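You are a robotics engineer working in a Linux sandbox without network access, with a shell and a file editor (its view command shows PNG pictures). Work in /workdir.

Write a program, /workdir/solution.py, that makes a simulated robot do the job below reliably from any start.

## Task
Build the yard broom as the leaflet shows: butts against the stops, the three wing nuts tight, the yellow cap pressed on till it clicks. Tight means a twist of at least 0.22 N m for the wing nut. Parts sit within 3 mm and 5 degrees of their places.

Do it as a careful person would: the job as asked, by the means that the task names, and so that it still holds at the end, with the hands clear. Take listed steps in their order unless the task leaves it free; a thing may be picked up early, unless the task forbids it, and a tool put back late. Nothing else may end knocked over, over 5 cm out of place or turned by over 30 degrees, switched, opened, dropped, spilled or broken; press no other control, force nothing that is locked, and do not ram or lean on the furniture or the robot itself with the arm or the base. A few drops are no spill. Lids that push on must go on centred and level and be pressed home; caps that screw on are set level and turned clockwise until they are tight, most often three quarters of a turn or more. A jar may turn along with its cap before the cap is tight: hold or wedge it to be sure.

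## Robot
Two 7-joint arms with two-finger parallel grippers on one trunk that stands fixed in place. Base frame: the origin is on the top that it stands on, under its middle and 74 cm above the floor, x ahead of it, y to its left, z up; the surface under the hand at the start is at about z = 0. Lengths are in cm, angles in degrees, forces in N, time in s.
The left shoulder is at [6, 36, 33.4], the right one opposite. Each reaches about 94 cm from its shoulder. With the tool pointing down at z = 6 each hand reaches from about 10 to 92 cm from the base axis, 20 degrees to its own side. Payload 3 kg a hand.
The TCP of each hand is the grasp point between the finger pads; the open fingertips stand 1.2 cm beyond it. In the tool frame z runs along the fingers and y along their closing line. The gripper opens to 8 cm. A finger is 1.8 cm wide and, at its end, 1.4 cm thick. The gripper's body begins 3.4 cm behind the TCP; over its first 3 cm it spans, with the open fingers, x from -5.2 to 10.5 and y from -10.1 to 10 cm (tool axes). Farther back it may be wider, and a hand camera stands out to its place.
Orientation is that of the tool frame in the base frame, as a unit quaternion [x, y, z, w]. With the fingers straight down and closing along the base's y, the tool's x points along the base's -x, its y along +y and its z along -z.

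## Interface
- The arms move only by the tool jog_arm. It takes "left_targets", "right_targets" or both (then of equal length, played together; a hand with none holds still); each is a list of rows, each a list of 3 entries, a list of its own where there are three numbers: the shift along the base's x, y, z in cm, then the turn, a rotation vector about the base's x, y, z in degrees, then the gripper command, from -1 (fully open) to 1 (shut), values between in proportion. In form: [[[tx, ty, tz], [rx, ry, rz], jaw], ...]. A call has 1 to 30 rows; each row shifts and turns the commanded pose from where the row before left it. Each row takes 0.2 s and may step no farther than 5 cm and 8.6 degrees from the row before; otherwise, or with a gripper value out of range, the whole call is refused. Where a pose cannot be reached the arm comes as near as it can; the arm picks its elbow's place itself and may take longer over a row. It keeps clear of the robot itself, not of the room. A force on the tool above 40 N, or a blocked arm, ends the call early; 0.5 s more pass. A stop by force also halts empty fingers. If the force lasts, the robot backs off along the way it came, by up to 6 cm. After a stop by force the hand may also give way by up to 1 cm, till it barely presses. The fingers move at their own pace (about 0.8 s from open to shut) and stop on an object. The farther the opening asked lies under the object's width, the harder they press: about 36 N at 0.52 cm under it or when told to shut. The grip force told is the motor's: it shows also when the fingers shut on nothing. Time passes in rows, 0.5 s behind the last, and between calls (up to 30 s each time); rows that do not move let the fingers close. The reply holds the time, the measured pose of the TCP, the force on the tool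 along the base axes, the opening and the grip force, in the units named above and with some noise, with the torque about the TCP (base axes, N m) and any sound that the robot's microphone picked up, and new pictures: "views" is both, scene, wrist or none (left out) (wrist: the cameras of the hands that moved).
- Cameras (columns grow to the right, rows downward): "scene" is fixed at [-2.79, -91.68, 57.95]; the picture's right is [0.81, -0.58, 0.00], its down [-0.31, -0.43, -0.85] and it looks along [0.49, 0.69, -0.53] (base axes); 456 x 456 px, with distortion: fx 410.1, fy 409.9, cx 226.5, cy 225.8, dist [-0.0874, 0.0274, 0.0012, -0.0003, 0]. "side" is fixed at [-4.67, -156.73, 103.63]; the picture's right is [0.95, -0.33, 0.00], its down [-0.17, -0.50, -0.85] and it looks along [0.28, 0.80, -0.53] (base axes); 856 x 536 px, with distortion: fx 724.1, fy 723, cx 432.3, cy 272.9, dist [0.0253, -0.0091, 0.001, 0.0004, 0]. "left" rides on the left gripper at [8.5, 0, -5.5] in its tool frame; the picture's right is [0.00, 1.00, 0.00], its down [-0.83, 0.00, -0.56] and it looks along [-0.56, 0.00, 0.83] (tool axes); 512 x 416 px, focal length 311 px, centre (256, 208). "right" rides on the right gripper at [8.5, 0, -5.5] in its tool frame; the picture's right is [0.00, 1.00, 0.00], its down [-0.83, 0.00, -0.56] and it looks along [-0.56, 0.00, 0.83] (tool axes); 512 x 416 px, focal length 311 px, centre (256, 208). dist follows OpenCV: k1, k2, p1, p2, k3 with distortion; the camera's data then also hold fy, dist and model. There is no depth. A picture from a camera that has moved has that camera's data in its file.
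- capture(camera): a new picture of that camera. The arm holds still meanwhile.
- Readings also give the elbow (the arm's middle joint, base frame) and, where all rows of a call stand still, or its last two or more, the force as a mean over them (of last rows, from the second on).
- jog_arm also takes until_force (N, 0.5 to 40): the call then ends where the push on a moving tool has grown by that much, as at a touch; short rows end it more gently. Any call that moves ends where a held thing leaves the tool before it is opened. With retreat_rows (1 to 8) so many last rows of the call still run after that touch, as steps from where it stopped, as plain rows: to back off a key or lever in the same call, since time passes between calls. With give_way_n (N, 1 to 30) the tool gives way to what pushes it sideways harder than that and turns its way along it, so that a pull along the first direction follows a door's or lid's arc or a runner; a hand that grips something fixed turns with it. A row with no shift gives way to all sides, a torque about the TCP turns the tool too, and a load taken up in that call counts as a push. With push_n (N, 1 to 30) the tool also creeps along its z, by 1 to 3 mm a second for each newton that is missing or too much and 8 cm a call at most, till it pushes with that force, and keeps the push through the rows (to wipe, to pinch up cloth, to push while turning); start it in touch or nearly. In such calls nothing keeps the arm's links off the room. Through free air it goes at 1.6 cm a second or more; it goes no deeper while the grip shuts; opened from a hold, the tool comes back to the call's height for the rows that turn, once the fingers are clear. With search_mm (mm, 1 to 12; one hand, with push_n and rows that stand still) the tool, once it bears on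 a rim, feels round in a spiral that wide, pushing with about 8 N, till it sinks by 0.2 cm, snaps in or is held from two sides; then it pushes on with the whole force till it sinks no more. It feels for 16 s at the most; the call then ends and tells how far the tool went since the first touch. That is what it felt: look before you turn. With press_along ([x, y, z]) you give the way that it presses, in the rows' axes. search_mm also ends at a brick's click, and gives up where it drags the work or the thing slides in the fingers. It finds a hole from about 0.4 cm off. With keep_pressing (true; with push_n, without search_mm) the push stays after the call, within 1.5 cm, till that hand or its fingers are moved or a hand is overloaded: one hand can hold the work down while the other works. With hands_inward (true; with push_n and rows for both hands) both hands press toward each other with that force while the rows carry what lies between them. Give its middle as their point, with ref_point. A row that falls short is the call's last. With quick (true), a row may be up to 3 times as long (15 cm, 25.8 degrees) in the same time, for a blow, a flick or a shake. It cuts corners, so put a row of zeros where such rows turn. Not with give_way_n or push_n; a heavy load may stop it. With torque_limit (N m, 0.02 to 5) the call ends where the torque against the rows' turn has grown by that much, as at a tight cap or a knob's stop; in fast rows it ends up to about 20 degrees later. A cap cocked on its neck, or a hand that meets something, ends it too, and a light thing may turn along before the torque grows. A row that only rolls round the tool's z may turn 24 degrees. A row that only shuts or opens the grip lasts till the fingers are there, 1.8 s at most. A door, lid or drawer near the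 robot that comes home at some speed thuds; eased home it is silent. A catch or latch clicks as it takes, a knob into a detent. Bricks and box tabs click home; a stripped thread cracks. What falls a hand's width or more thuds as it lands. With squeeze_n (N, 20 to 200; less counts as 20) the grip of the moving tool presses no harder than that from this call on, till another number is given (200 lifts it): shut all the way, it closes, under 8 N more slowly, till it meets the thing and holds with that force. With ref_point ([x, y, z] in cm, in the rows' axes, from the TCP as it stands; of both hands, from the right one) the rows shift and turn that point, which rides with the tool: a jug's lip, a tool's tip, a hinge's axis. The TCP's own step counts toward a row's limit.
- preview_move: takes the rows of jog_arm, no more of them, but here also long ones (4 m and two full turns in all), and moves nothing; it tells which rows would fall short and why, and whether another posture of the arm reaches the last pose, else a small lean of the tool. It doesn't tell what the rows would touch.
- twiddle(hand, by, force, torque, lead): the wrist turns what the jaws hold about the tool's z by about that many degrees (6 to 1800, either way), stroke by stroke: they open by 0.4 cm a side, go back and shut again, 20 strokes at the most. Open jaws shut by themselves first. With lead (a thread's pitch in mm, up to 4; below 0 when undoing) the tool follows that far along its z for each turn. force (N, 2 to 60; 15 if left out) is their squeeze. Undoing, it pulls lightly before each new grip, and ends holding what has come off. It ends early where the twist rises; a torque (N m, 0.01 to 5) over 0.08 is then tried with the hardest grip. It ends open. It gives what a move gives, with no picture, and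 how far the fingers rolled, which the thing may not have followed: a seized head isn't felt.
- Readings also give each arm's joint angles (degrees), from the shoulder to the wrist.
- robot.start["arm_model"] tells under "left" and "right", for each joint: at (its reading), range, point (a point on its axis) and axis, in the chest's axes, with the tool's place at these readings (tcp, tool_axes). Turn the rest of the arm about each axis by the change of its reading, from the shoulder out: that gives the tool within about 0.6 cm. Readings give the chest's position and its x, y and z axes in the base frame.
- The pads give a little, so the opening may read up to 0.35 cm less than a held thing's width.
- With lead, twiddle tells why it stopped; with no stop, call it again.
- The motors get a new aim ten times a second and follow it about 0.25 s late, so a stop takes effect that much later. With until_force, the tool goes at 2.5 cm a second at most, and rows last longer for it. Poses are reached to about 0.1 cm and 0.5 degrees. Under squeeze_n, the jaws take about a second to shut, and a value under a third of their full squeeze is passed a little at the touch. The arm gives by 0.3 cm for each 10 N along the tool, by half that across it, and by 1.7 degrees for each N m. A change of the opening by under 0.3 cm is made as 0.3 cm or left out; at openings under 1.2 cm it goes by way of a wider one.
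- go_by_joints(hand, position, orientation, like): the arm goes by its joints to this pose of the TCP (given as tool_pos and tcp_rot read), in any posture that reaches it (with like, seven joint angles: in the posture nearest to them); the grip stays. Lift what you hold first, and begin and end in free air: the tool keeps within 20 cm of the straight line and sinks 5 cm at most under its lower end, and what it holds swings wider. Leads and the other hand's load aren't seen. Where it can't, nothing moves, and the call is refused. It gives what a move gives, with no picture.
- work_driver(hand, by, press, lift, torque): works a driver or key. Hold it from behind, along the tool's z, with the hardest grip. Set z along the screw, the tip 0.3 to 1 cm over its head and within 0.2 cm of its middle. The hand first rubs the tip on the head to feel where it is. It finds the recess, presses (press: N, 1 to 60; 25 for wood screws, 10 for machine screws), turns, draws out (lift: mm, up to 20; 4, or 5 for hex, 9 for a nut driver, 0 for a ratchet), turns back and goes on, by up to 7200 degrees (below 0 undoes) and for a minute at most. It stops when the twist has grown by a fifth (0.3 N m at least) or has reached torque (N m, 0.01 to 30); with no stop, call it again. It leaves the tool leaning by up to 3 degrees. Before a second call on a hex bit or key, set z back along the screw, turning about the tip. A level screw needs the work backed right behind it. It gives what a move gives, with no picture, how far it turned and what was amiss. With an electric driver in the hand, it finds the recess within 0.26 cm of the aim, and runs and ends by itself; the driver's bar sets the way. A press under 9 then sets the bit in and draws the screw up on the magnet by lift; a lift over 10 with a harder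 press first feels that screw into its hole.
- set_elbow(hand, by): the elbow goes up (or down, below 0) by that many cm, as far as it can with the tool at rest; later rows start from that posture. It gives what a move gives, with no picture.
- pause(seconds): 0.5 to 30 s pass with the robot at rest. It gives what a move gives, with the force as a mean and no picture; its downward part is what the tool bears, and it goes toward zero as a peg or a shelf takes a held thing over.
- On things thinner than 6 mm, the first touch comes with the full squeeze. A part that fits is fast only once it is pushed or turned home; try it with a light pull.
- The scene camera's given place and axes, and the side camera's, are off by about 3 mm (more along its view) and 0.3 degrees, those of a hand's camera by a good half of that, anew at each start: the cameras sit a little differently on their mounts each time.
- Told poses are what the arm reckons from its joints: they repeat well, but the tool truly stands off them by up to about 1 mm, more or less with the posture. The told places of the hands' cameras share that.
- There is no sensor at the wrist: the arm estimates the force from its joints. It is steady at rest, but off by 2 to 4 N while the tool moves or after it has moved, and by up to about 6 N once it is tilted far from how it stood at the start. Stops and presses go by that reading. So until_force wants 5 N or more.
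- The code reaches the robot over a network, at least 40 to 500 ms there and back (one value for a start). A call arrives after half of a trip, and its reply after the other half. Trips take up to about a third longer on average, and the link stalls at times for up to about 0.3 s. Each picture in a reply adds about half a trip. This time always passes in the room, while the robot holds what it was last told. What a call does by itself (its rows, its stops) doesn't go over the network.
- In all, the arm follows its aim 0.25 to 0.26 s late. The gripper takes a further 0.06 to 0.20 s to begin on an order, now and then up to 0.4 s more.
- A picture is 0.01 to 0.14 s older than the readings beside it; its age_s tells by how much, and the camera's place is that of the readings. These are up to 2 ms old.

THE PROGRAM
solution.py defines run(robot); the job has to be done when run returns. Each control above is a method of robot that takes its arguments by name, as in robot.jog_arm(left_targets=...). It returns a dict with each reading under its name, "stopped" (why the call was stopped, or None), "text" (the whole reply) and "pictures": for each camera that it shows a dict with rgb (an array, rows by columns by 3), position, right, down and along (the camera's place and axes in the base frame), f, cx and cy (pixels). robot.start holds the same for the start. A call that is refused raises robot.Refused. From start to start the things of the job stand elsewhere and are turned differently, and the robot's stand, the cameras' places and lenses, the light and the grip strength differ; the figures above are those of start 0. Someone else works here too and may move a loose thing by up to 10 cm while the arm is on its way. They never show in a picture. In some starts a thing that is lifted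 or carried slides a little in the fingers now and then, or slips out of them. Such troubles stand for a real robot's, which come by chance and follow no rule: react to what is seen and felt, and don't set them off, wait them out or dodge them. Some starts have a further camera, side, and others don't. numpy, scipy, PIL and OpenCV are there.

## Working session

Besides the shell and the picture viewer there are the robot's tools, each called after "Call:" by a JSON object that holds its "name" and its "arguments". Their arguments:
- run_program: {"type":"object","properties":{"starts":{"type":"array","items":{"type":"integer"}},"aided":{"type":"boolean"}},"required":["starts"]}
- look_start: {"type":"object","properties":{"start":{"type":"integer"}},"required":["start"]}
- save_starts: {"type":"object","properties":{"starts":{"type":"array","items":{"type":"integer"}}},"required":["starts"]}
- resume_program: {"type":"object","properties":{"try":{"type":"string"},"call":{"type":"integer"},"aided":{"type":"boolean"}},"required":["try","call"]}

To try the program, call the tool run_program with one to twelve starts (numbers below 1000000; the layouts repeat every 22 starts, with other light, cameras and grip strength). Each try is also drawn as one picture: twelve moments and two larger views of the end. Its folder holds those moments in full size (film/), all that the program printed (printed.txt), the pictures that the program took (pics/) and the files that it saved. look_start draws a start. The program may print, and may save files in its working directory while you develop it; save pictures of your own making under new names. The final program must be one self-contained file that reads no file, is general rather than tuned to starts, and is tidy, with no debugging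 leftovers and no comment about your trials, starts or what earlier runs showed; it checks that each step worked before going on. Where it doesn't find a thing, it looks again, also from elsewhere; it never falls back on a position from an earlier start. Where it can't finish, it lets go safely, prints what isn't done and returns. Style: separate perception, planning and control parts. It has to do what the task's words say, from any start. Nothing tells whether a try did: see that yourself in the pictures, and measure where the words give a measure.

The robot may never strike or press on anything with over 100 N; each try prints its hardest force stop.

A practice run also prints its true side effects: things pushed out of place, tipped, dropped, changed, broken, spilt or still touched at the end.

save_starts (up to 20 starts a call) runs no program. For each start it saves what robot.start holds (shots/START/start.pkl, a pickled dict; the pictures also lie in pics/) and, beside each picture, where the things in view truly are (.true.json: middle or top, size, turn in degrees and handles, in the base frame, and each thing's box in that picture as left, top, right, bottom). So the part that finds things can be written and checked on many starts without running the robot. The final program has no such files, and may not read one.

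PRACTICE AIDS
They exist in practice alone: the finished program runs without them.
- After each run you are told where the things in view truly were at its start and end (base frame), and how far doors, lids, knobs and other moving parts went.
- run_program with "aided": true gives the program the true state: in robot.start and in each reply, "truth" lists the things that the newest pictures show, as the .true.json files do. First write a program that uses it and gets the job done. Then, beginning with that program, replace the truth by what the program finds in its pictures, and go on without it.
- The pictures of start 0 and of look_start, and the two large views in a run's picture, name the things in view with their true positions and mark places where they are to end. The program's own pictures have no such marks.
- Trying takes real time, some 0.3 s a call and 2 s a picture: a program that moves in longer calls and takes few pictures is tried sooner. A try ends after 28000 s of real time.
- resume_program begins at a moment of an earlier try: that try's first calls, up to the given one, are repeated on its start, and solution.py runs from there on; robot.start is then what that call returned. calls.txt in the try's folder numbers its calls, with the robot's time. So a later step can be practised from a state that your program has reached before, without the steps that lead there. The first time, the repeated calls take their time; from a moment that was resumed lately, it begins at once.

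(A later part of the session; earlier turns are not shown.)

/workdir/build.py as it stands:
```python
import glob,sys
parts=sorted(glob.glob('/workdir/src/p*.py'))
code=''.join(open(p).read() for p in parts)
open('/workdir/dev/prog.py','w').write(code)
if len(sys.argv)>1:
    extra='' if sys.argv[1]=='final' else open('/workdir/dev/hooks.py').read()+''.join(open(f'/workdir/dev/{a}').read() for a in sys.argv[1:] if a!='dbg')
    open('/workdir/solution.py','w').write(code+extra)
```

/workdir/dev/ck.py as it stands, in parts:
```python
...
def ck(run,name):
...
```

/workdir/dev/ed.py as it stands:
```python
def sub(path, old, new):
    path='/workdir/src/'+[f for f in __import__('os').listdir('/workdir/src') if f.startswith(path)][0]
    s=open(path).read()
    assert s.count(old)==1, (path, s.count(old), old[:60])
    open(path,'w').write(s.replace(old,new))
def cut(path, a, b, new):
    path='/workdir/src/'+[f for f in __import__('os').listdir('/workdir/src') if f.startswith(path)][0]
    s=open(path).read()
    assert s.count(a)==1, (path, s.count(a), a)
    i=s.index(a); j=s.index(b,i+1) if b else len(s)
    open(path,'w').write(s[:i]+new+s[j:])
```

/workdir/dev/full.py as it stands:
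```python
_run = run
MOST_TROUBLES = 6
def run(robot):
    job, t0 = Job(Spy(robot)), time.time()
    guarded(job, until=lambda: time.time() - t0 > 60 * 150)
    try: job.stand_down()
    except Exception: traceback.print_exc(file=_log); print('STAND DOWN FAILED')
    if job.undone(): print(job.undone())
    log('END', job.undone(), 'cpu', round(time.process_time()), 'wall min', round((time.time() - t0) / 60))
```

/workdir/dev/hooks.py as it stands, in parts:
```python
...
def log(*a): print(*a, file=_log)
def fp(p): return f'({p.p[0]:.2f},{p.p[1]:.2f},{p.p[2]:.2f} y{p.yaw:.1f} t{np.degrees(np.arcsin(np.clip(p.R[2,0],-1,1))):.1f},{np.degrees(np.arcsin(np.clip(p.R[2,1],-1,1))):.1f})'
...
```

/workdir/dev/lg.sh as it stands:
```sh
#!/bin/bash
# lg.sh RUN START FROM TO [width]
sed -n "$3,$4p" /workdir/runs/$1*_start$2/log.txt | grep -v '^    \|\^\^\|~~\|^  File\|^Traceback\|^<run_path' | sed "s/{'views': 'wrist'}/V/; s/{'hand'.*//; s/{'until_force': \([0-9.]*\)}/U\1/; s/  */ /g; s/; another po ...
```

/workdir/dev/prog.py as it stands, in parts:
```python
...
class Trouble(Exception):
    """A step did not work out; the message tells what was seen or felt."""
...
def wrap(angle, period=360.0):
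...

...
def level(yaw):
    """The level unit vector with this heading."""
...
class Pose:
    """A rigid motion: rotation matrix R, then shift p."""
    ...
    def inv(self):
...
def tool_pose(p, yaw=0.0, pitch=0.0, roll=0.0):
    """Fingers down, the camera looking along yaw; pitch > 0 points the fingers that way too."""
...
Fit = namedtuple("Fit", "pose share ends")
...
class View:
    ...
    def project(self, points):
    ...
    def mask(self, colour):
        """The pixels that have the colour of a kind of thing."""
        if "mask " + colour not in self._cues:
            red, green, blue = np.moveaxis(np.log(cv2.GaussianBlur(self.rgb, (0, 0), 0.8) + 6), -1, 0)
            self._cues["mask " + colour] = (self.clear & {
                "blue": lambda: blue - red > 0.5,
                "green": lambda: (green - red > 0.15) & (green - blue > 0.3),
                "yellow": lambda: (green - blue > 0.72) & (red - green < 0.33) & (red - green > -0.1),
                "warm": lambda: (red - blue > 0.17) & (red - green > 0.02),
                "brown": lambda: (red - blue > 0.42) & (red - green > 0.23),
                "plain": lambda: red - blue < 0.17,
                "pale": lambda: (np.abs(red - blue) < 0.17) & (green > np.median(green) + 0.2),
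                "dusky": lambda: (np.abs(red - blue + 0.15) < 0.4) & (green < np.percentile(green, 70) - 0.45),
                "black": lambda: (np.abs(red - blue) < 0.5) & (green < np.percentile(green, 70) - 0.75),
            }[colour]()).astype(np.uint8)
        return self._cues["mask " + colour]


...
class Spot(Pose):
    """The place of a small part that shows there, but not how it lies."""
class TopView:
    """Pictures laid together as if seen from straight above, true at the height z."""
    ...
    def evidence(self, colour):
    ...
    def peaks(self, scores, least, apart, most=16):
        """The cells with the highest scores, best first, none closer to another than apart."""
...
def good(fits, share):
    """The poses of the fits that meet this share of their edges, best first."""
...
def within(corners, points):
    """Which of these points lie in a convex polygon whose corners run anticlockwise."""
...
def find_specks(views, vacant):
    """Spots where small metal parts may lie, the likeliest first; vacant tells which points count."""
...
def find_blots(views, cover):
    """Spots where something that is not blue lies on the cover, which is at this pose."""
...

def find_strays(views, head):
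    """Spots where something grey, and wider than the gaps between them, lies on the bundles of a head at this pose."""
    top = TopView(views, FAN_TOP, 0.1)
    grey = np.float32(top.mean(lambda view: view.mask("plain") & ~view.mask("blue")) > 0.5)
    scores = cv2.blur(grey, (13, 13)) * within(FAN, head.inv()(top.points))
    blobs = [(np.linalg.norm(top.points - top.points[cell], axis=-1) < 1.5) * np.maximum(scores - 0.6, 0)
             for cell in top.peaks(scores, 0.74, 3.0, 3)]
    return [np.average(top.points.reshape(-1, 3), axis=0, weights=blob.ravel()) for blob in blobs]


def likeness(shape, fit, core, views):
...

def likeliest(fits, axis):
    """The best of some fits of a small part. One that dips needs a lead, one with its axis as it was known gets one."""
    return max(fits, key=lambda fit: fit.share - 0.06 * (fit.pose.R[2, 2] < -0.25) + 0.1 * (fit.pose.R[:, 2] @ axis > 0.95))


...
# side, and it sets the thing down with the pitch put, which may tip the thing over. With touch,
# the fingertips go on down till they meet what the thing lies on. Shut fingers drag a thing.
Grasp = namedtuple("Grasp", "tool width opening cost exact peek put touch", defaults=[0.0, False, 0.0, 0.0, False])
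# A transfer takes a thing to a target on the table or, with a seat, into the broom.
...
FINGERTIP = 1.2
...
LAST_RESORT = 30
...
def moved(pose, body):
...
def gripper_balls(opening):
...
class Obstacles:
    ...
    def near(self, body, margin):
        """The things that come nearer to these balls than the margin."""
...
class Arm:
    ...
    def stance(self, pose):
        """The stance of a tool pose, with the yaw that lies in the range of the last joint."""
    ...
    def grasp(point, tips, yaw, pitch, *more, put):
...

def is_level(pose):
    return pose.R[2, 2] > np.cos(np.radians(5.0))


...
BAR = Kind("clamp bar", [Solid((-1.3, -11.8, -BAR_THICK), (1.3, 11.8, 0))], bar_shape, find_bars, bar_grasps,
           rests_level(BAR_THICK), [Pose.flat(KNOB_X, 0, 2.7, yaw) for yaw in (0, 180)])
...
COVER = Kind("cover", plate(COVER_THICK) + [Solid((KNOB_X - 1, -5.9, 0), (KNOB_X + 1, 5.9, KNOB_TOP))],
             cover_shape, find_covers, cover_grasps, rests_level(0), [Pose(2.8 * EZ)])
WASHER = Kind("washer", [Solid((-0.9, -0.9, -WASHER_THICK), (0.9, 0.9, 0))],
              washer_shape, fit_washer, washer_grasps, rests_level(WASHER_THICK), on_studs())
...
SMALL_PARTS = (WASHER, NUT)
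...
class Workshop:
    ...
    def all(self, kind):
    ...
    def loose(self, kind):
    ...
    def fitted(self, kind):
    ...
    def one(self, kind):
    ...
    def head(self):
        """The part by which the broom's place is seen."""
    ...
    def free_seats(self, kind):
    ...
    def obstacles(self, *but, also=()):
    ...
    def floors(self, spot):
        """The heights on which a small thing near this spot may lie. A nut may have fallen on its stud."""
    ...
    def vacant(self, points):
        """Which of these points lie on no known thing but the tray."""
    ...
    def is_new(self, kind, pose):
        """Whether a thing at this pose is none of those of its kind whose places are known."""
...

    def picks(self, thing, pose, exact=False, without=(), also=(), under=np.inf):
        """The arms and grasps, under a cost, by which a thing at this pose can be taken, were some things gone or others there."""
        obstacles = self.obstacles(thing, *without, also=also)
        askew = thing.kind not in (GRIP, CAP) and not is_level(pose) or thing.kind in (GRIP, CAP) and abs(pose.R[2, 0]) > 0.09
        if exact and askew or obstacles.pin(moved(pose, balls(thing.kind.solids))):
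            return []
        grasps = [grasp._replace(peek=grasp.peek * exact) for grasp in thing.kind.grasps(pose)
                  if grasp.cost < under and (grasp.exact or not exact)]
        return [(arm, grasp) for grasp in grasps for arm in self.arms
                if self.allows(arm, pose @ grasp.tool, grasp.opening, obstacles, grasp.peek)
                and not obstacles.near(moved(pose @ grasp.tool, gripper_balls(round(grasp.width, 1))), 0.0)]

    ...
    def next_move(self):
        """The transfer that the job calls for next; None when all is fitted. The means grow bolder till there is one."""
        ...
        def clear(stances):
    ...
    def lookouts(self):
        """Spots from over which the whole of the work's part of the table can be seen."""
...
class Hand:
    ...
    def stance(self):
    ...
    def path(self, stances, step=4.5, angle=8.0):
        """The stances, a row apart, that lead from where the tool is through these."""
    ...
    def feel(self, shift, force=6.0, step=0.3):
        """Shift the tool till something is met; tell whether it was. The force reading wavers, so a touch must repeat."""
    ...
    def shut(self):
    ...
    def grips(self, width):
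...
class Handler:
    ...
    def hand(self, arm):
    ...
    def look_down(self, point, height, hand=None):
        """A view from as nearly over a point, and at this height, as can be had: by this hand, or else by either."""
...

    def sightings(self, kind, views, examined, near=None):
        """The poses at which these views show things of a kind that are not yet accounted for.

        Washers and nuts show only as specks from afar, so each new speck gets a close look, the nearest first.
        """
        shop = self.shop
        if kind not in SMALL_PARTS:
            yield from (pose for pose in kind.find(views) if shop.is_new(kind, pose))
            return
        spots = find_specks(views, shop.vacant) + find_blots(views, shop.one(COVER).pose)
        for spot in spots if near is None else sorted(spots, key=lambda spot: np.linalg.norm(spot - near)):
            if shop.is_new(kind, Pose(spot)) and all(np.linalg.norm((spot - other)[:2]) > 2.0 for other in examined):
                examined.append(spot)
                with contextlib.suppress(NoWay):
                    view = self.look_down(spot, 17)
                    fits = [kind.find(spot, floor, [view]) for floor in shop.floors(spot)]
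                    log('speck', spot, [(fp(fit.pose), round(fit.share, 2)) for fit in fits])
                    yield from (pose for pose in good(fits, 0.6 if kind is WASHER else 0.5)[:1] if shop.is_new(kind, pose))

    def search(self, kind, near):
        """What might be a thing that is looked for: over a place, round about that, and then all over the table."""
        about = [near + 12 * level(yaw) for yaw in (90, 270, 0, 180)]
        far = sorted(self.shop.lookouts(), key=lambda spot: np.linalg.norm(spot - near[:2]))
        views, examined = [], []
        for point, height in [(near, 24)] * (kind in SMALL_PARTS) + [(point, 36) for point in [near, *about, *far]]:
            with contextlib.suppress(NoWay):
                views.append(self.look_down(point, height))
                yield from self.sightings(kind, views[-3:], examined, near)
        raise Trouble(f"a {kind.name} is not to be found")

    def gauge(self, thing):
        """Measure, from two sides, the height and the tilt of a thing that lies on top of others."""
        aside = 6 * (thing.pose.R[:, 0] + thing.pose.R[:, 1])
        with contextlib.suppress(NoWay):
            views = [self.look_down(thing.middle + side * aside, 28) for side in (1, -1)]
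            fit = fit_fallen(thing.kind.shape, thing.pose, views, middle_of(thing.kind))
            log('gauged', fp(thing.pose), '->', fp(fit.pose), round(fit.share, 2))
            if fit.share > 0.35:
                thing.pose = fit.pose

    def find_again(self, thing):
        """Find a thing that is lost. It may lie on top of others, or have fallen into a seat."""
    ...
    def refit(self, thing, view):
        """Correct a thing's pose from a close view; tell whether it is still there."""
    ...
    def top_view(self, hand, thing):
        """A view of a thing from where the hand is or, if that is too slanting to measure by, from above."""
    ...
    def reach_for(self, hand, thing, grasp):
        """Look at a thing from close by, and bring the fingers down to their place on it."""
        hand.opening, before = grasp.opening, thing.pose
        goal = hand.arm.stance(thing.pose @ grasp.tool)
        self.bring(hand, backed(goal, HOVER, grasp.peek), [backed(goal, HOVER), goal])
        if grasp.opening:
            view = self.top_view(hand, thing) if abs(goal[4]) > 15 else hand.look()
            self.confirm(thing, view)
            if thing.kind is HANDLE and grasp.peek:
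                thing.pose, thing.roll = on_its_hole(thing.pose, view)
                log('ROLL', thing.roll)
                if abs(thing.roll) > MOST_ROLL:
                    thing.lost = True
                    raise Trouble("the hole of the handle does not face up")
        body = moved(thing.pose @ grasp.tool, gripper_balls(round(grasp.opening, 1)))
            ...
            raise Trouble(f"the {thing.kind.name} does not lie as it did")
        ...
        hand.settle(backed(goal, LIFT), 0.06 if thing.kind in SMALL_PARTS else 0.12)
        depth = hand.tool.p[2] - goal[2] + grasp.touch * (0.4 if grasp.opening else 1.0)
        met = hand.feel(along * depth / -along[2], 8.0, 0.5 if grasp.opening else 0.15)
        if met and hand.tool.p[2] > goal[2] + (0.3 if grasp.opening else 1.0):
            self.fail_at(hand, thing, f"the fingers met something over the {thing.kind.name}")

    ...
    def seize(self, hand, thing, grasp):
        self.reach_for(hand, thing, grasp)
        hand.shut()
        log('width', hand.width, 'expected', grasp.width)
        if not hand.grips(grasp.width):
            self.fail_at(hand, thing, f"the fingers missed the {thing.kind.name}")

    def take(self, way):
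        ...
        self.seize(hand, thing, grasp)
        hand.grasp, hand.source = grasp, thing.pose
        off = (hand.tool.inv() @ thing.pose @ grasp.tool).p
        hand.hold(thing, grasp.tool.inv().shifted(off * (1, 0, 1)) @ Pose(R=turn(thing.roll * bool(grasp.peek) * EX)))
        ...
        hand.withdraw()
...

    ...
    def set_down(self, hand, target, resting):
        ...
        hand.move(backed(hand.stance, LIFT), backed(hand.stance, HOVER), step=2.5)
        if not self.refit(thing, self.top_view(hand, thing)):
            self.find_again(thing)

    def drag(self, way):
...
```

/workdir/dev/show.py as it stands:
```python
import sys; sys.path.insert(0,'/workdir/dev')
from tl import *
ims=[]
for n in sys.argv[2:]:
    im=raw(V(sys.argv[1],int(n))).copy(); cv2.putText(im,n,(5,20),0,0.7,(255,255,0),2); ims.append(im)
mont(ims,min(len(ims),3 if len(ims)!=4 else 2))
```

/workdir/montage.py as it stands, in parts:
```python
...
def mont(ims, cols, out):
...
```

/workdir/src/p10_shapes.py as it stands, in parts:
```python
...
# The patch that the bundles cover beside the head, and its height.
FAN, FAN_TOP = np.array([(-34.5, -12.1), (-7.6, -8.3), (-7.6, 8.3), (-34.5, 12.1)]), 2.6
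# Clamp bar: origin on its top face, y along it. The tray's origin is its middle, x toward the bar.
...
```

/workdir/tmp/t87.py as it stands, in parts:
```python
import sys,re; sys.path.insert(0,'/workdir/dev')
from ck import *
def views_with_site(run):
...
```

View /workdir/tmp/m.png

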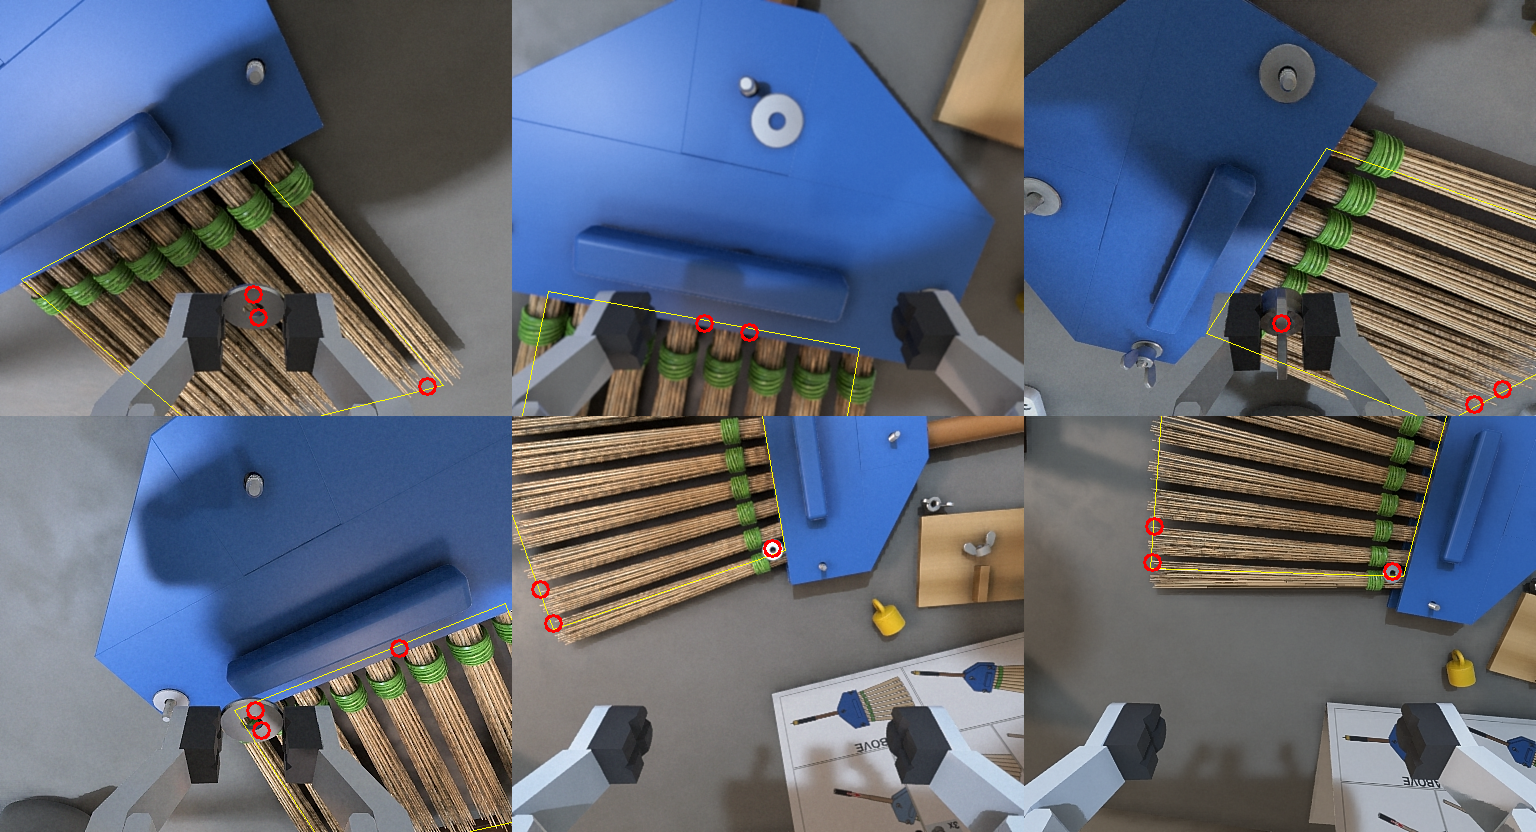

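```bash
cd /workdir && cat > tmp/e5.py <<'EOF'
import sys; sys.path.insert(0,'/workdir/dev')
from ed import *
sub('p10','np.array([(-34.5, -12.1), (-7.6, -8.3), (-7.6, 8.3), (-34.5, 12.1)])','np.array([(-32.8, -12.0), (-8.1, -8.5), (-8.1, 8.5), (-32.8, 12.0)])')
sub('p30','''    scores = cv2.blur(grey, (13, 13)) * within(FAN, head.inv()(top.points))
    blobs = [(np.linalg.norm(top.points - top.points[cell], axis=-1) < 1.5) * np.maximum(scores - 0.6, 0)
             for cell in top.peaks(scores, 0.74, 3.0, 3)]''','''    scores = cv2.blur(grey, (13, 13))
    blobs = [(np.linalg.norm(top.points - top.points[cell], axis=-1) < 1.2) * np.maximum(scores - 0.6, 0)
             for cell in top.peaks(scores * within(FAN, head.inv()(top.points)), 0.76, 3.0, 3)]''')
sub('p40','''# the fingertips go on down till they meet what the thing lies on. Shut fingers drag a thing.
Grasp = namedtuple("Grasp", "tool width opening cost exact peek put touch", defaults=[0.0, False, 0.0, 0.0, False])''',
'''# the fingertips go on down till they meet what the thing lies on. A blind one takes what it finds
# between the fingers. Shut fingers drag a thing.
Grasp = namedtuple("Grasp", "tool width opening cost exact peek put touch blind", defaults=[0.0, False, 0.0, 0.0, False, False])''')
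sub('p40','''def is_level(pose):''','''def blind_grasps(kind, spot, obstacles):
    """For a small part at a spot: those ways of the fingers round it that get deepest among the obstacles."""
    width, opening = 1.5, 3.4 if kind is WASHER else 4.6
    fingers, ways = np.vstack([gripper_balls(width), gripper_balls(opening)]), []
    for yaw, aside in itertools.product(range(0, 360, 10), (0, 0.3, -0.3)):
        tools = (tool_pose((*(spot.p + aside * level(yaw))[:2], tips + FINGERTIP), yaw)
                 for tips in np.arange(spot.p[2] + 0.5, max(spot.p[2] - 1.5, 0.05), -0.05))
        tools = list(itertools.takewhile(lambda tool: not obstacles.near(moved(tool, fingers), 0.11), tools))
        ways += [(tool.p[2] + abs(aside) / 5, tool) for tool in tools[-1:]]
    return [Grasp(spot.inv() @ tool, width, opening, LAST_RESORT + 10 * (height - min(ways, key=lambda way: way[0])[0]),
                  touch=True, blind=True) for height, tool in ways]


def is_level(pose):''')
sub('p40','''        grasps = [grasp._replace(peek=grasp.peek * exact) for grasp in thing.kind.grasps(pose)
                  if grasp.cost < under and (grasp.exact or not exact)]
''','''        if isinstance(pose, Spot):
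            grasps = [] if exact else blind_grasps(thing.kind, pose, obstacles)
        else:
            grasps = thing.kind.grasps(pose)
        grasps = [grasp._replace(peek=grasp.peek * exact) for grasp in grasps if grasp.cost < under and (grasp.exact or not exact)]
''')
cut('p60','    def sightings(self','    def gauge(self','''    def sightings(self, kind, views, examined, near=None):
        """The poses at which these views show things of a kind that are not yet accounted for.

        Washers and nuts show only as specks from afar, so each new speck gets a close look, the nearest first.
        """
        shop = self.shop
        if kind not in SMALL_PARTS:
            yield from (pose for pose in kind.find(views) if shop.is_new(kind, pose))
            return
        spots = find_specks(views, shop.vacant) + find_blots(views, shop.one(COVER).pose) + self.strays(views)
        for spot in spots if near is None else sorted(spots, key=lambda spot: np.linalg.norm(spot - near)):
            if shop.is_new(kind, Pose(spot)) and all(np.linalg.norm((spot - other)[:2]) > 2.0 for other, _ in examined):
                with contextlib.suppress(NoWay):
                    view = self.look_down(spot, 17)
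                    if spot[2] == FAN_TOP:
                        fits = [Fit(Spot(p), 1.0, 1.0) for p in self.strays([view]) if np.linalg.norm(p - spot) < 1.5]
                    else:
                        fits = [kind.find(spot, floor, [view]) for floor in shop.floors(spot)]
                    log('speck', spot, [(fp(fit.pose), round(fit.share, 2)) for fit in fits])
                    fits = [fit for fit in fits if shop.is_new(kind, fit.pose)]
                    examined.append((spot, fits))
                    yield from good(fits, 0.6 if kind is WASHER else 0.5)[:1]

    def strays(self, views):
        return find_strays(views, self.shop.site) if self.shop.fitted(BAR) else []

    def search(self, kind, near):
        """What might be a thing that is looked for: over a place, round about that, and then all over the table.

        At last, a small part may be the speck that is most like one and where the fingers have not yet been.
        """
        about = [near + 12 * level(yaw) for yaw in (90, 270, 0, 180)]
        far = sorted(self.shop.lookouts(), key=lambda spot: np.linalg.norm(spot - near[:2]))
        views, examined = [], []
        for point, height in [(near, 24)] * (kind in SMALL_PARTS) + [(point, 36) for point in [near, *about, *far]]:
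            with contextlib.suppress(NoWay):
                views.append(self.look_down(point, height))
                yield from self.sightings(kind, views[-3:], examined, near)
        fits = [fit._replace(share=fit.share - np.linalg.norm(spot - near) / 100) for spot, fits in examined for fit in fits]
        for spot in (pose(middle_of(kind)) for pose in good(fits, 0.2)):
            if self.shop.vacant(spot[None]) and all(np.linalg.norm((spot - stance[:3])[:2]) > 1.5 for _, stance in self.shop.refused):
                yield Spot(spot)
        raise Trouble(f"a {kind.name} is not to be found")

''')
sub('p60','''        if grasp.opening:
            view = self.top_view(hand, thing)''','''        if grasp.opening and not grasp.blind:
            view = self.top_view(hand, thing)''')
sub('p60','''        depth = hand.tool.p[2] - goal[2] + grasp.touch * (0.4 if grasp.opening else 1.0)
        met = hand.feel(along * depth / -along[2], 8.0, 0.5 if grasp.opening else 0.15)
''','''        unsure = grasp.blind or not grasp.opening
        depth = hand.tool.p[2] - goal[2] + grasp.touch * (1.0 if unsure else 0.4)
        met = hand.feel(along * depth / -along[2], 8.0, 0.15 if unsure else 0.5)
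''')
sub('p60','''goal[2] + (0.3 if grasp.opening else 1.0):''','''goal[2] + (1.0 if unsure else 0.3):''')
sub('p60','''        self.reach_for(hand, thing, grasp)
        hand.shut()
        log('width', hand.width, 'expected', grasp.width)
        if not hand.grips(grasp.width):''','''        self.reach_for(hand, thing, grasp)
        hand.shut()
        log('width', hand.width, 'expected', grasp.width)
        hand.grasp = grasp._replace(width=max(hand.width, 0.68)) if grasp.blind else grasp
        if not hand.grips(hand.grasp.width):''')
sub('p60','''        hand.grasp, hand.source = grasp, thing.pose
''','''        hand.source = thing.pose
''')
sub('p60','''        if not self.refit(thing, self.top_view(hand, thing)):
            self.find_again(thing)
''','''        if hand.grasp.blind or not self.refit(thing, self.top_view(hand, thing)):
            self.find_again(thing)
''')
EOF
python3 tmp/e5.py; python3 build.py full.py; python3 tmp/t87.py 044_start87 044_start85 044_start66 044_start81 044_start83 | cut -c1-300; cat > tmp/t87c.py <<'EOF'
import sys; sys.path.insert(0,'/workdir/tmp')
from t87 import *
j=ck('044_start87','fail'); s=j.shop; s.refused.clear()
w=[t for t in s.parts if t.lost][0]; w.lost=False
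for x,y in ((-8.95,-8.0),(-15,0),(-15,1.5),(-25,6.4),(-30,-10.3),(-10.8,2.6),(-8.3,0.1)):
    w.pose=Spot(s.site((x,y,FAN_TOP))); t=time.time()
    for o in s.loose(WASHER):
        if o is not w: o.seat=s.free_seats(WASHER)[-1]
    try:
        way=s.next_move(); st=way.arm.stance(way.thing.pose@way.grasp.tool)
        print((x,y),way.thing.kind.name,way.arm.side,'local',np.round(s.site.inv()(st[:3])-(0,0,1.2),2),round(wrap(st[3]-s.site.yaw)),round(way.grasp.cost,1),'->',way.arm.stance(way.target@way.grasp.tool),round(time.time()-t,1))
    except Trouble as e: print((x,y),e,round(time.time()-t,1))
EOF
python3 tmp/t87c.py
```

```text
044_start87 127 51 [(516, [-8.7, -8.3], 17), (522, [-9.1, -8.1], 17), (557, [-9.0, -8.0], 36), (604, [-8.9, -8.2], 36), (626, [-9.0, -8.0], 36), (632, [-9.1, -8.1], 36), (642, [-8.9, -8.1], 36), (695, [-8.7, -7.8], 17), (708, [-8.8, -7.6], 17), (733, [-8.6, -8.3], 17), (739, [-9.0, -8.1], 17), (745,
044_start85 20 0 []
044_start66 15 0 []
044_start81 12 6 [(778, [-9.3, 6.1], 16), (778, [-8.7, 3.8], 16), (778, [-33.3, 10.6], 16), (965, [-15.8, 2.5], 34), (965, [-8.6, -2.7], 34), (965, [-12.0, -2.6], 34)]
044_start83 13 0 []
(-8.95, -8.0) washer right local [-8.95 -8.    2.75] -1 30.0 -> [58.    6.    1.63 90.   -0.    0.  ] 2.4
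(-15, 0) washer left local [-15.   -0.    2.7] -91 30.0 -> [22.    0.    1.58 -0.   -0.    0.  ] 4.9
(-15, 1.5) washer left local [-15.     1.5    2.75] -91 30.0 -> [22.    0.    1.63  0.   -0.    0.  ] 5.1
(-25, 6.4) washer left local [-25.     6.4    2.95] -91 30.0 -> [22.   -8.    1.83  0.   -0.    0.  ] 2.8
(-30, -10.3) washer left local [-30.  -10.3   2.9] -81 30.0 -> [60.   -8.    1.78 10.   -0.    0.  ] 1.9
(-10.8, 2.6) washer left local [-10.8   2.6   2.7] -91 30.0 -> [22.    4.    1.58  0.   -0.    0.  ] 4.2
(-8.3, 0.1) washer right local [-8.6   0.1   2.65] -1 30.0 -> [22.    7.7   1.53 90.   -0.    0.  ] 1.2
```

```bash
cd /workdir && cat > tmp/t87b.py <<'EOF'
import sys; sys.path.insert(0,'/workdir/tmp')
from t87 import *
ims=[]
for run,n in (('044_start81',965),('044_start81',778)):
    site=dict(views_with_site(run))[n]; v=V(run,n); im=raw(v).copy()
    for p in find_strays([v],site): cv2.circle(im,tuple(np.int32(v.project(p)).tolist()),8,(255,0,0),2)
    ims+=[im,np.dstack([(v.mask('plain')&~v.mask('blue'))*255]*3)]
mont(ims,2)
EOF
python3 tmp/t87b.py
```

```text
(no output)
```

View /workdir/tmp/m.png

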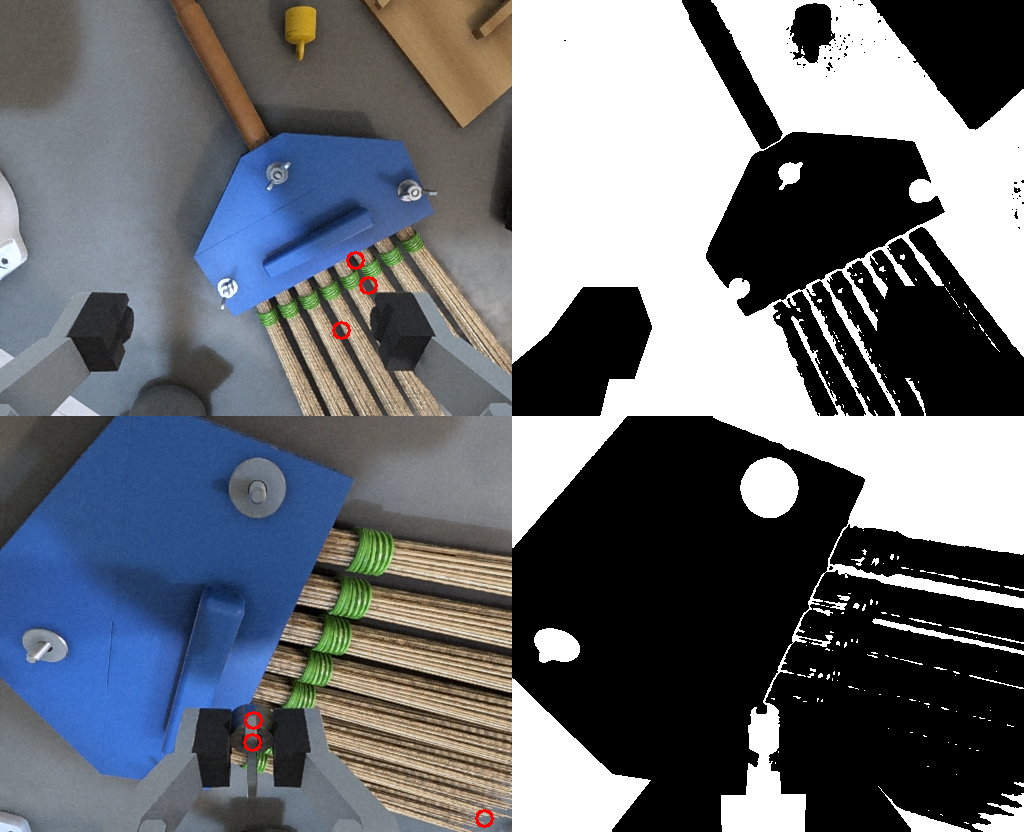

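```bash
cd /workdir && cat > tmp/e6.py <<'EOF'
import sys; sys.path.insert(0,'/workdir/dev')
from ed import *
cut('p30','def find_strays(views, head):','def likeliest(','''def find_strays(views, head):
    """Spots where something grey lies on the bundles of a head at this pose."""
    top = TopView(views, FAN_TOP, 0.1)
    scores = cv2.blur(np.float32(top.evidence("grey") > 0), (17, 17))
    blobs = [(np.linalg.norm(top.points - top.points[cell], axis=-1) < 1.2) * np.maximum(scores - 0.8 * scores[cell], 0)
             for cell in top.peaks(scores * within(FAN, head.inv()(top.points)), 0.5, 3.0, 3)]
    return [np.average(top.points.reshape(-1, 3), axis=0, weights=blob.ravel()) for blob in blobs]


''')
sub('p20','''                "pale": lambda''','''                "grey": lambda: (np.abs(red - blue + 0.14) < 0.28) & (green > np.median(green) - 0.6),
                "pale": lambda''')
sub('p60','''                    if spot[2] == FAN_TOP:
''','''                    if np.isclose(spot[2], FAN_TOP):
''')
sub('p40','''            grasps = [] if exact else blind_grasps(thing.kind, pose, obstacles)
''','''            grasps = [] if exact or self.failures_at(pose.p) > 1 else blind_grasps(thing.kind, pose, obstacles)
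''')
sub('p40','''    def picks(self, thing''','''    def failures_at(self, spot):
        return sum(np.linalg.norm((stance[:3] - spot)[:2]) < 1.5 for _, stance in self.refused)

    def picks(self, thing''')
sub('p60','''and all(np.linalg.norm((spot - stance[:3])[:2]) > 1.5 for _, stance in self.shop.refused):''','''and not self.shop.failures_at(spot):''')
sub('p40','for yaw, aside in itertools.product(range(0, 360, 10), (0, 0.3, -0.3)):','for yaw, aside in itertools.product(range(0, 360, 10), (0, 0.25, -0.25, 0.5, -0.5)):')
EOF
python3 tmp/e6.py; python3 build.py full.py; cat > tmp/t87d.py <<'EOF'
import sys; sys.path.insert(0,'/workdir/tmp')
from t87 import *
for run in sys.argv[1:]:
    sc=[]
    for n,site in list(views_with_site(run))[::2][:40]:
        try: v=V(run,n)
        except FileNotFoundError: continue
        if v.eye.p[2]<16 or v.opening<7: continue
        top=TopView([v],FAN_TOP,0.1); s=cv2.blur(np.float32(top.evidence('grey')>0),(17,17))*within(FAN,site.inv()(top.points))
        c=np.unravel_index(s.argmax(),s.shape)
        if s.max()>0.25: sc.append((n,round(float(s.max()),2),np.round(site.inv()(top.points[c])[:2]).astype(int).tolist()))
    print(run,sc[:14])
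EOF
python3 tmp/t87d.py 044_start87 044_start85 044_start66 044_start81 044_start83 044_start80 044_start82 044_start91 044_start84 044_start95 043_start62 043_start59| cut -c1-420
```

```text
044_start87 [(516, 0.92, [-9, -8]), (522, 0.93, [-9, -8]), (557, 0.97, [-9, -8]), (604, 0.95, [-9, -8]), (626, 0.96, [-9, -8]), (632, 0.97, [-9, -8]), (642, 0.97, [-9, -8]), (695, 0.89, [-9, -8]), (708, 0.84, [-9, -8]), (733, 0.92, [-9, -8]), (739, 0.92, [-9, -8]), (745, 0.55, [-9, -8]), (765, 0.98, [-9, -8]), (783, 0.98, [-9, -8])]
044_start85 [(542, 0.43, [-8, 1])]
044_start66 [(1080, 0.26, [-8, -9])]
044_start81 [(965, 0.54, [-12, -2])]
044_start83 []
044_start80 []
044_start82 [(812, 0.27, [-12, 6]), (871, 0.26, [-11, 5])]
044_start91 [(764, 0.4, [-13, -2])]
044_start84 []
044_start95 []
043_start62 []
043_start59 []
```

```bash
cd /workdir && sed -i 's/head.inv()(top.points)), 0.5, 3.0, 3)\]/head.inv()(top.points)), 0.55, 3.0, 3)]/' src/p30_find.py && grep -n "^NEXT handle\|^TROUBLE\|^found\|^refit handle\|^ROLL\|^stock handle\|^gauged" runs/044_start67/log.txt | cut -c1-150 | sed 's/  */ /g' | head -40; for ln in $(grep -n "^ROLL" runs/044_start67/log.txt | cut -d: -f1); do head -$ln runs/044_start67/log.txt | grep "'views'" | tail -1 | cut -c1-12; done
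```

```text
56:stock handle (20.41,28.43,1.19 y-1.4 t0.0,0.0)
209:found grip (19.25,62.81,1.47 y55.9 t0.0,0.0)
210:NEXT handle left aside [36.41 28.04 1.49 -1.37 -0. 0. ] [ 52.08 62.56 1.58 -16.37 -0. 0. ] (36.73,67.07,1.28 y-16.4 t0.0,0.0)
214:refit handle (20.41,28.43,1.19 y-1.4 t0.0,0.0) -> (21.56,28.32,1.19 y1.8 t0.0,0.0) 0.08 0.5
215:TROUBLE the handle is not where it was
245:found handle (22.72,36.60,1.20 y-12.9 t0.0,0.0)
250:gauged (22.72,36.60,1.20 y-12.9 t0.0,0.0) -> (22.80,36.46,2.26 y-12.7 t-2.6,0.0) 0.75
251:NEXT handle left aside [ 38.4 32.93 1.84 -12.72 -2.57 0. ] [ 44.05 64.44 1.58 -12.72 -0. 0. ] (28.44,67.96,1.28 y-12.7 t0.0,0.0)
254:refit handle (22.80,36.46,2.26 y-12.7 t-2.6,0.0) -> (23.11,36.29,2.27 y-12.3 t-2.6,0.0) 0.83 0.5
266:refit handle (28.44,67.96,1.20 y-12.7 t0.0,0.0) -> (28.07,68.15,1.20 y-13.4 t0.0,0.0) 0.76 1.0
355:TROUBLE the bundle slipped out of the fingers
390:found bundle (34.58,23.04,0.89 y-89.0 t1.0,-0.0)
401:gauged (34.58,23.04,0.89 y-89.0 t1.0,-0.0) -> (34.48,22.61,2.12 y-88.9 t-0.7,0.0) 0.93
439:found bundle (34.50,16.66,0.90 y-89.4 t1.0,-0.0)
701:NEXT handle left IN [ 38.57 65.66 1.5 -13.37 -0. 0. ] [39.06 37.17 1.95 94.11 -0. 0. ] (39.83,26.39,1.65 y94.1 t0.0,0.0)
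708:refit handle (28.07,68.15,1.20 y-13.4 t0.0,0.0) -> (28.10,68.14,1.20 y-13.4 t0.0,0.0) 0.74 0.75
709:ROLL 90.0
710:TROUBLE the hole of the handle does not face up
738:found handle (29.86,67.92,1.20 y-13.7 t0.0,0.0)
739:NEXT handle left IN [ 40.36 65.37 1.5 -13.7 -0. 0. ] [39.04 37.14 1.95 94.1 -0. 0. ] (39.81,26.37,1.65 y94.1 t0.0,0.0)
746:refit handle (29.86,67.92,1.20 y-13.7 t0.0,0.0) -> (29.81,67.71,1.20 y-13.4 t0.0,0.0) 0.69 0.0
747:ROLL 90.0
748:TROUBLE the hole of the handle does not face up
775:found handle (28.28,68.24,1.03 y-13.6 t-0.7,-0.0)
776:NEXT handle left IN [ 38.78 65.7 1.19 -13.59 -0.75 -0.01] [39.04 37.12 1.95 94.09 -0. 0. ] (39.81,26.35,1.65 y94.1 t0.0,0.0)
782:refit handle (28.28,68.24,1.03 y-13.6 t-0.7,-0.0) -> (28.18,68.18,1.03 y-13.6 t-0.7,-0.0) 0.78 1.0
783:ROLL 90.0
784:TROUBLE the hole of the handle does not face up
811:found handle (29.53,67.97,1.20 y-13.7 t0.0,0.0)
812:NEXT handle left IN [ 40.02 65.42 1.5 -13.69 -0. 0. ] [39.04 37.11 1.95 94.09 -0. 0. ] (39.81,26.34,1.65 y94.1 t0.0,0.0)
818:refit handle (29.53,67.97,1.20 y-13.7 t0.0,0.0) -> (29.49,67.80,1.20 y-13.4 t0.0,0.0) 0.71 0.0
819:ROLL 90.0
820:TROUBLE the hole of the handle does not face up
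847:found handle (28.13,68.30,1.20 y-13.7 t0.0,0.0)
848:NEXT handle left IN [ 38.62 65.74 1.5 -13.69 -0. 0. ] [39.04 37.12 1.95 94.07 -0. 0. ] (39.80,26.34,1.65 y94.1 t0.0,0.0)
854:refit handle (28.13,68.30,1.20 y-13.7 t0.0,0.0) -> (28.12,68.12,1.20 y-13.4 t0.0,0.0) 0.78 0.88
855:ROLL 90.0
856:TROUBLE the hole of the handle does not face up
883:found handle (28.09,68.35,1.20 y-13.7 t0.0,0.0)
884:NEXT handle left DRAG [42.57 64.39 3.6 76.31 -0. 0. ] [42.96 66.01 3.6 76.31 -0. 0. ] (28.49,69.97,1.20 y-13.7 t0.0,0.0)
  #439 896.1
  #455 923.7
  #469 949.3
  #483 973.4
  #497 997.6
  #522 1046.
```

```bash
cd /workdir && bash dev/lg.sh 044 67 884 935 120 | grep -v "go_by" | head -30; bash dev/lg.sh 044 67 251 266 110 | grep " V \|refit"; bash dev/lg.sh 044 67 730 738 110;  python3 dev/show.py 044_start67 439 450 522 $(sed -n 251,254p runs/044_start67/log.txt | grep "'views'" | tail -1 | sed 's/ *#\([0-9]*\).*/\1/')
```

```text
NEXT handle left DRAG [42.57 64.39 3.6 76.31 -0. 0. ] [42.96 66.01 3.6 76.31 -0. 0. ] (28.49,69.97,1.20 y-13.7 t0.0,0.0)
 #507 1014.0 L12 [42.65 64.29 10.63] [76.4 0. -0.2] F[-0.9 -0.4 0.3] Mz0.11 w0.0 e0 
 #508 1015.4 L2 [42.64 64.36 6.62] [76.2 0. -0.2] F[-1. -0.6 0. ] Mz0.2 w0.0 e0 
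 #509 1021.1 L27 [42.7 64.4 3.61] [76.2 0. -0.2] F[-2.2 -1. 0.1] Mz0.15 w0.0 e1 U8.0 stopped in row 24 (left hand): the 
 #510 1022.7 L7 [42.71 64.39 3.6 ] [76.2 0. -0.2] F[-2. -0.9 0.2] Mz0.15 w0.0 e0 U8.0 stopped in row 3 (left hand): the 
 #511 1026.6 L15 [43.11 65.98 3.79] [76.1 -0. 0. ] F[-3. -1.7 6.6] Mz0.11 w0.0 e0 {'push_n': 6} 
 #512 1028.5 L4 [43.06 65.95 10.51] [76.2 -0.1 -0.1] F[-0.7 -0.4 -1.7] Mz0.14 w0.0 e0 
 #514 1031.8 L6 [47.58 71.55 27.96] [ 76.1 -19.8 -0. ] F[-1.9 -0.5 -0.3] Mz0.1 w8.0 e0 
 #515 1032.9 L1 [47.58 71.55 27.94] [ 76.1 -19.8 -0. ] F[-2. -0.5 -0.3] Mz0.1 w8.0 e0 V 
found handle (28.04,68.31,1.20 y-13.0 t0.0,0.0)
NEXT handle left IN [ 38.56 65.88 1.5 -13.02 -0. 0. ] [39.04 37.13 1.95 94.09 -0. 0. ] (39.81,26.36,1.65 y94.1 t0.0,0.0)
 #517 1037.1 L11 [39.14 37.03 10.33] [94.1 -0.1 0.1] F[-0.9 -0.6 0. ] Mz0.02 w8.0 e-2 
 #519 1040.2 L1 [39.14 36.99 10.35] [94.1 -0.2 0.2] F[-1.3 -1. -0.1] Mz0.09 w8.0 e-0 V 
refit shell (39.89,25.27,0.00 y94.1 t0.0,0.0) -> (39.89,25.25,0.00 y94.1 t0.0,0.0) 1.0 1.0
 #521 1045.6 L16 [35.79 66.59 8.54] [-12.9 0. -0.2] F[-1.1 -1.3 -0.4] Mz0.06 w4.0 e-2 
 #522 1046.8 L1 [35.8 66.58 8.54] [-12.7 0. -0.2] F[-1.2 -1.3 -0.3] Mz0.06 w4.0 e-2 V 
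refit handle (28.04,68.31,1.20 y-13.0 t0.0,0.0) -> (28.14,68.30,1.20 y-13.5 t0.0,0.0) 0.78 1.0
ROLL 90.0
TROUBLE the hole of the handle does not face up
 #86 204.5 L1 [38.75 32.81 8.89] [-12.6 -2.5 -0. ] F[-1.8 -0.7 0.3] Mz0.03 w4.0 e0 V 
refit handle (22.80,36.46,2.26 y-12.7 t-2.6,0.0) -> (23.11,36.29,2.27 y-12.3 t-2.6,0.0) 0.83 0.5
 #97 224.7 L1 [44.15 64.3 8.54] [-12.7 -0. 0. ] F[-0.8 0.3 -0.1] Mz-0.06 w4.01 e-3 V 
refit handle (28.44,67.96,1.20 y-12.7 t0.0,0.0) -> (28.07,68.15,1.20 y-13.4 t0.0,0.0) 0.76 1.0
 #440 897.5 L1 [35.68 66.25 8.47] [-13.1 -0.2 -0. ] F[-1. -0.5 -0.5] Mz-0.02 w4.0 e-3 
 #441 899.0 L1 [35.68 66.25 8.47] [-13.1 -0.3 -0. ] F[-0.9 -0.5 -0.5] Mz-0.02 w5.2 e-3 
 #442 900.8 L4 [35.72 66.32 15.54] [-13.1 -0.2 -0. ] F[-1. -0.8 -1.3] Mz-0.01 w5.2 e1 
 #443 901.9 R1 [ 26.57 -60.48 42.01] [-49.8 0.2 -0.3] F[2.2 0.3 0.8] Mz0.03 w3.11 e-4 
 #444 903.3 R1 [ 26.57 -60.48 42. ] [-49.8 0.1 -0.3] F[2.3 0.1 0.8] Mz0.02 w4.31 e-4 
 #446 905.7 go_by_joints L0 [35.72 66.33 15.51] [-13.1 -0.3 -0. ] F[-1.3 -1.1 -1.3] Mz0.02 w5.2 e0 
 #447 908.1 L7 [51.77 64.57 28.01] [ 6.9 -19.8 0.2] F[-2.8 -1.3 -0.9] Mz-0.04 w8.0 e1 
 #448 909.2 L1 [51.75 64.59 28. ] [ 6.9 -19.7 0. ] F[-2.5 -1.1 -0.9] Mz-0.03 w8.0 e1 V 
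found handle (29.86,67.92,1.20 y-13.7 t0.0,0.0)Traceback (most recent call last):
  File "/workdir/dev/show.py", line 5, in <module>
    im=raw(V(sys.argv[1],int(n))).copy(); cv2.putText(im,n,(5,20),0,0.7,(255,255,0),2); ims.append(im)
           ~^^^^^^^^^^^^^^^^^^^^
  File "/workdir/dev/tl.py", line 34, in V
    run=sorted(glob.glob(f'/workdir/runs/{run}*'))[0]; P=pickle.load(open(f'{run}/v{n:04d}.pkl','rb'))
                                                                     ~~~~^^^^^^^^^^^^^^^^^^^^^^^^^^^^
FileNotFoundError: [Errno 2] No such file or directory: '/workdir/runs/044_start67/v0450.pkl'
```

View /workdir/tmp/m.png

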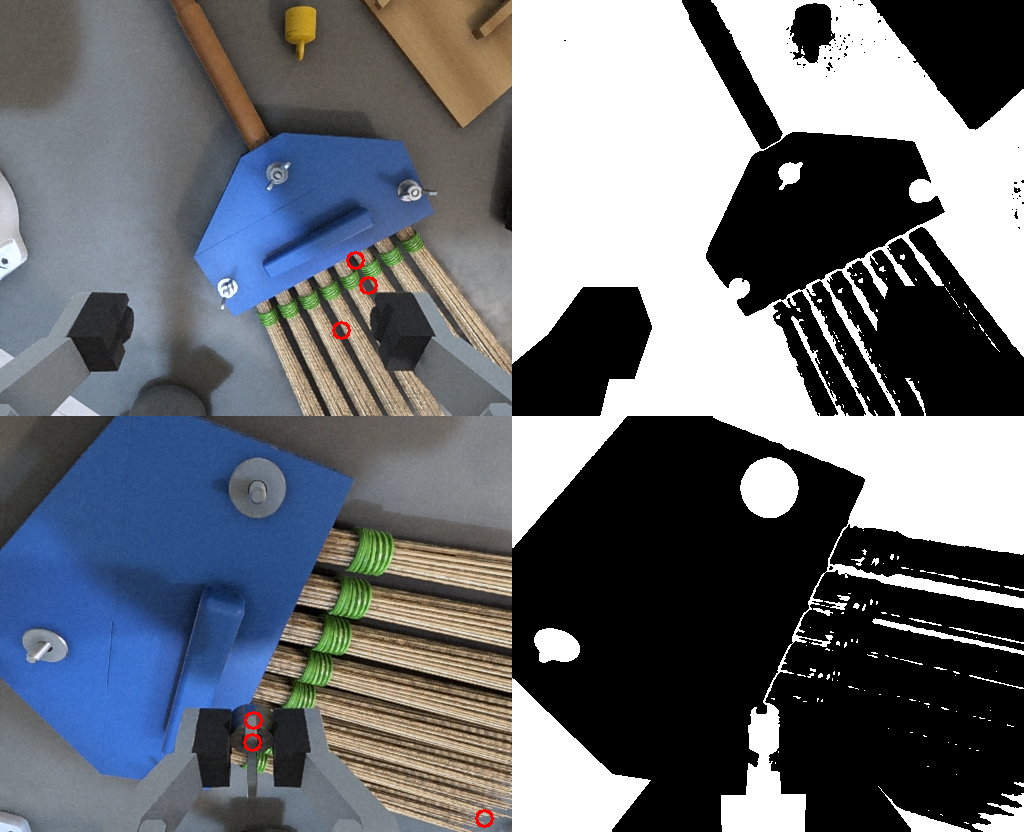

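```bash
cd /workdir && python3 dev/show.py 044_start67 439 448 522 515
```

```text
(no output)
```

View /workdir/tmp/m.png

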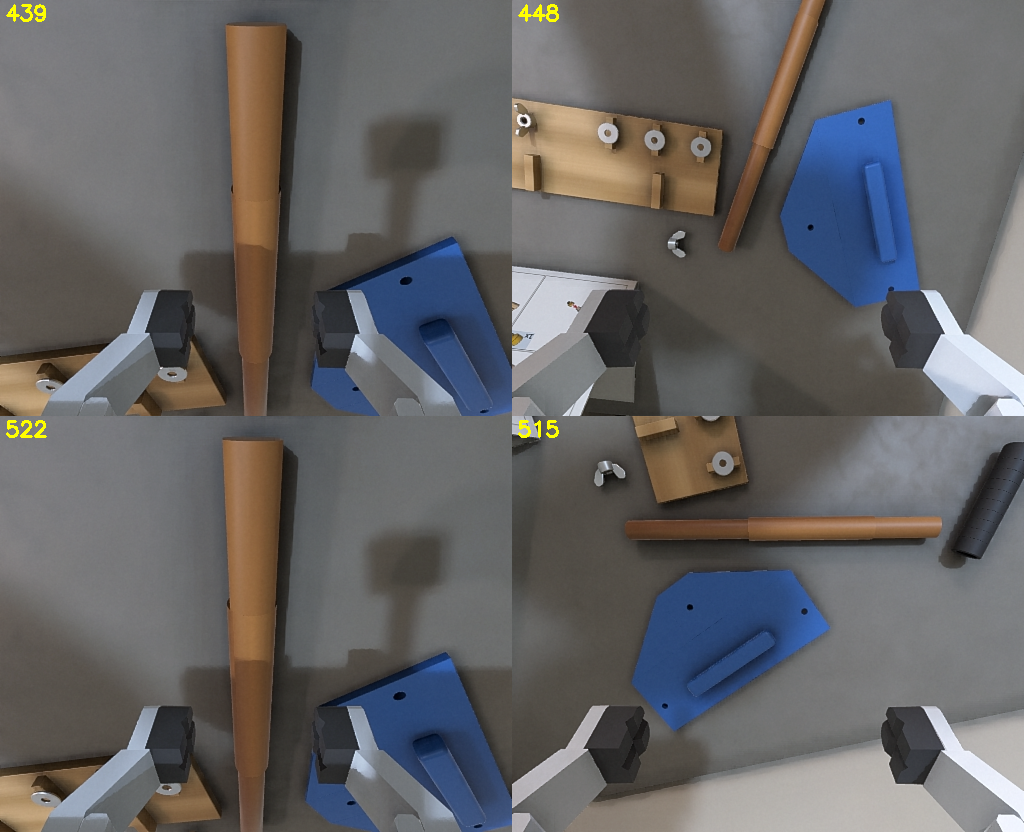

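```bash
cd /workdir && grep -c "" /dev/null; for f in runs/0[234]*/log.txt; do if grep -q "^ROLL" $f; then r=$(grep "^ROLL\|^NEXT handle.*DRAG" $f | awk '{ if ($1=="ROLL") printf "%.0f ", $2; else printf "DRAG " }'); echo "$(basename $(dirname $f) | sed 's/_start/-/'): $r"; fi; done | awk '{big=0; for(i=2;i<=NF;i++) if ($i=="DRAG" || $i>4 || $i<-4) big=1; if (big) print; else n++} END {print n, "others"}'
```

```text
0
042-46: 8 
042-53: -6 
042-56: -5 
043-63: 6 
043-69: -7 
043-70: 90 -5 
043-74: 5 
044-67: 90 90 90 90 90 DRAG 90 
044-83: 8 -5 
22 others
```

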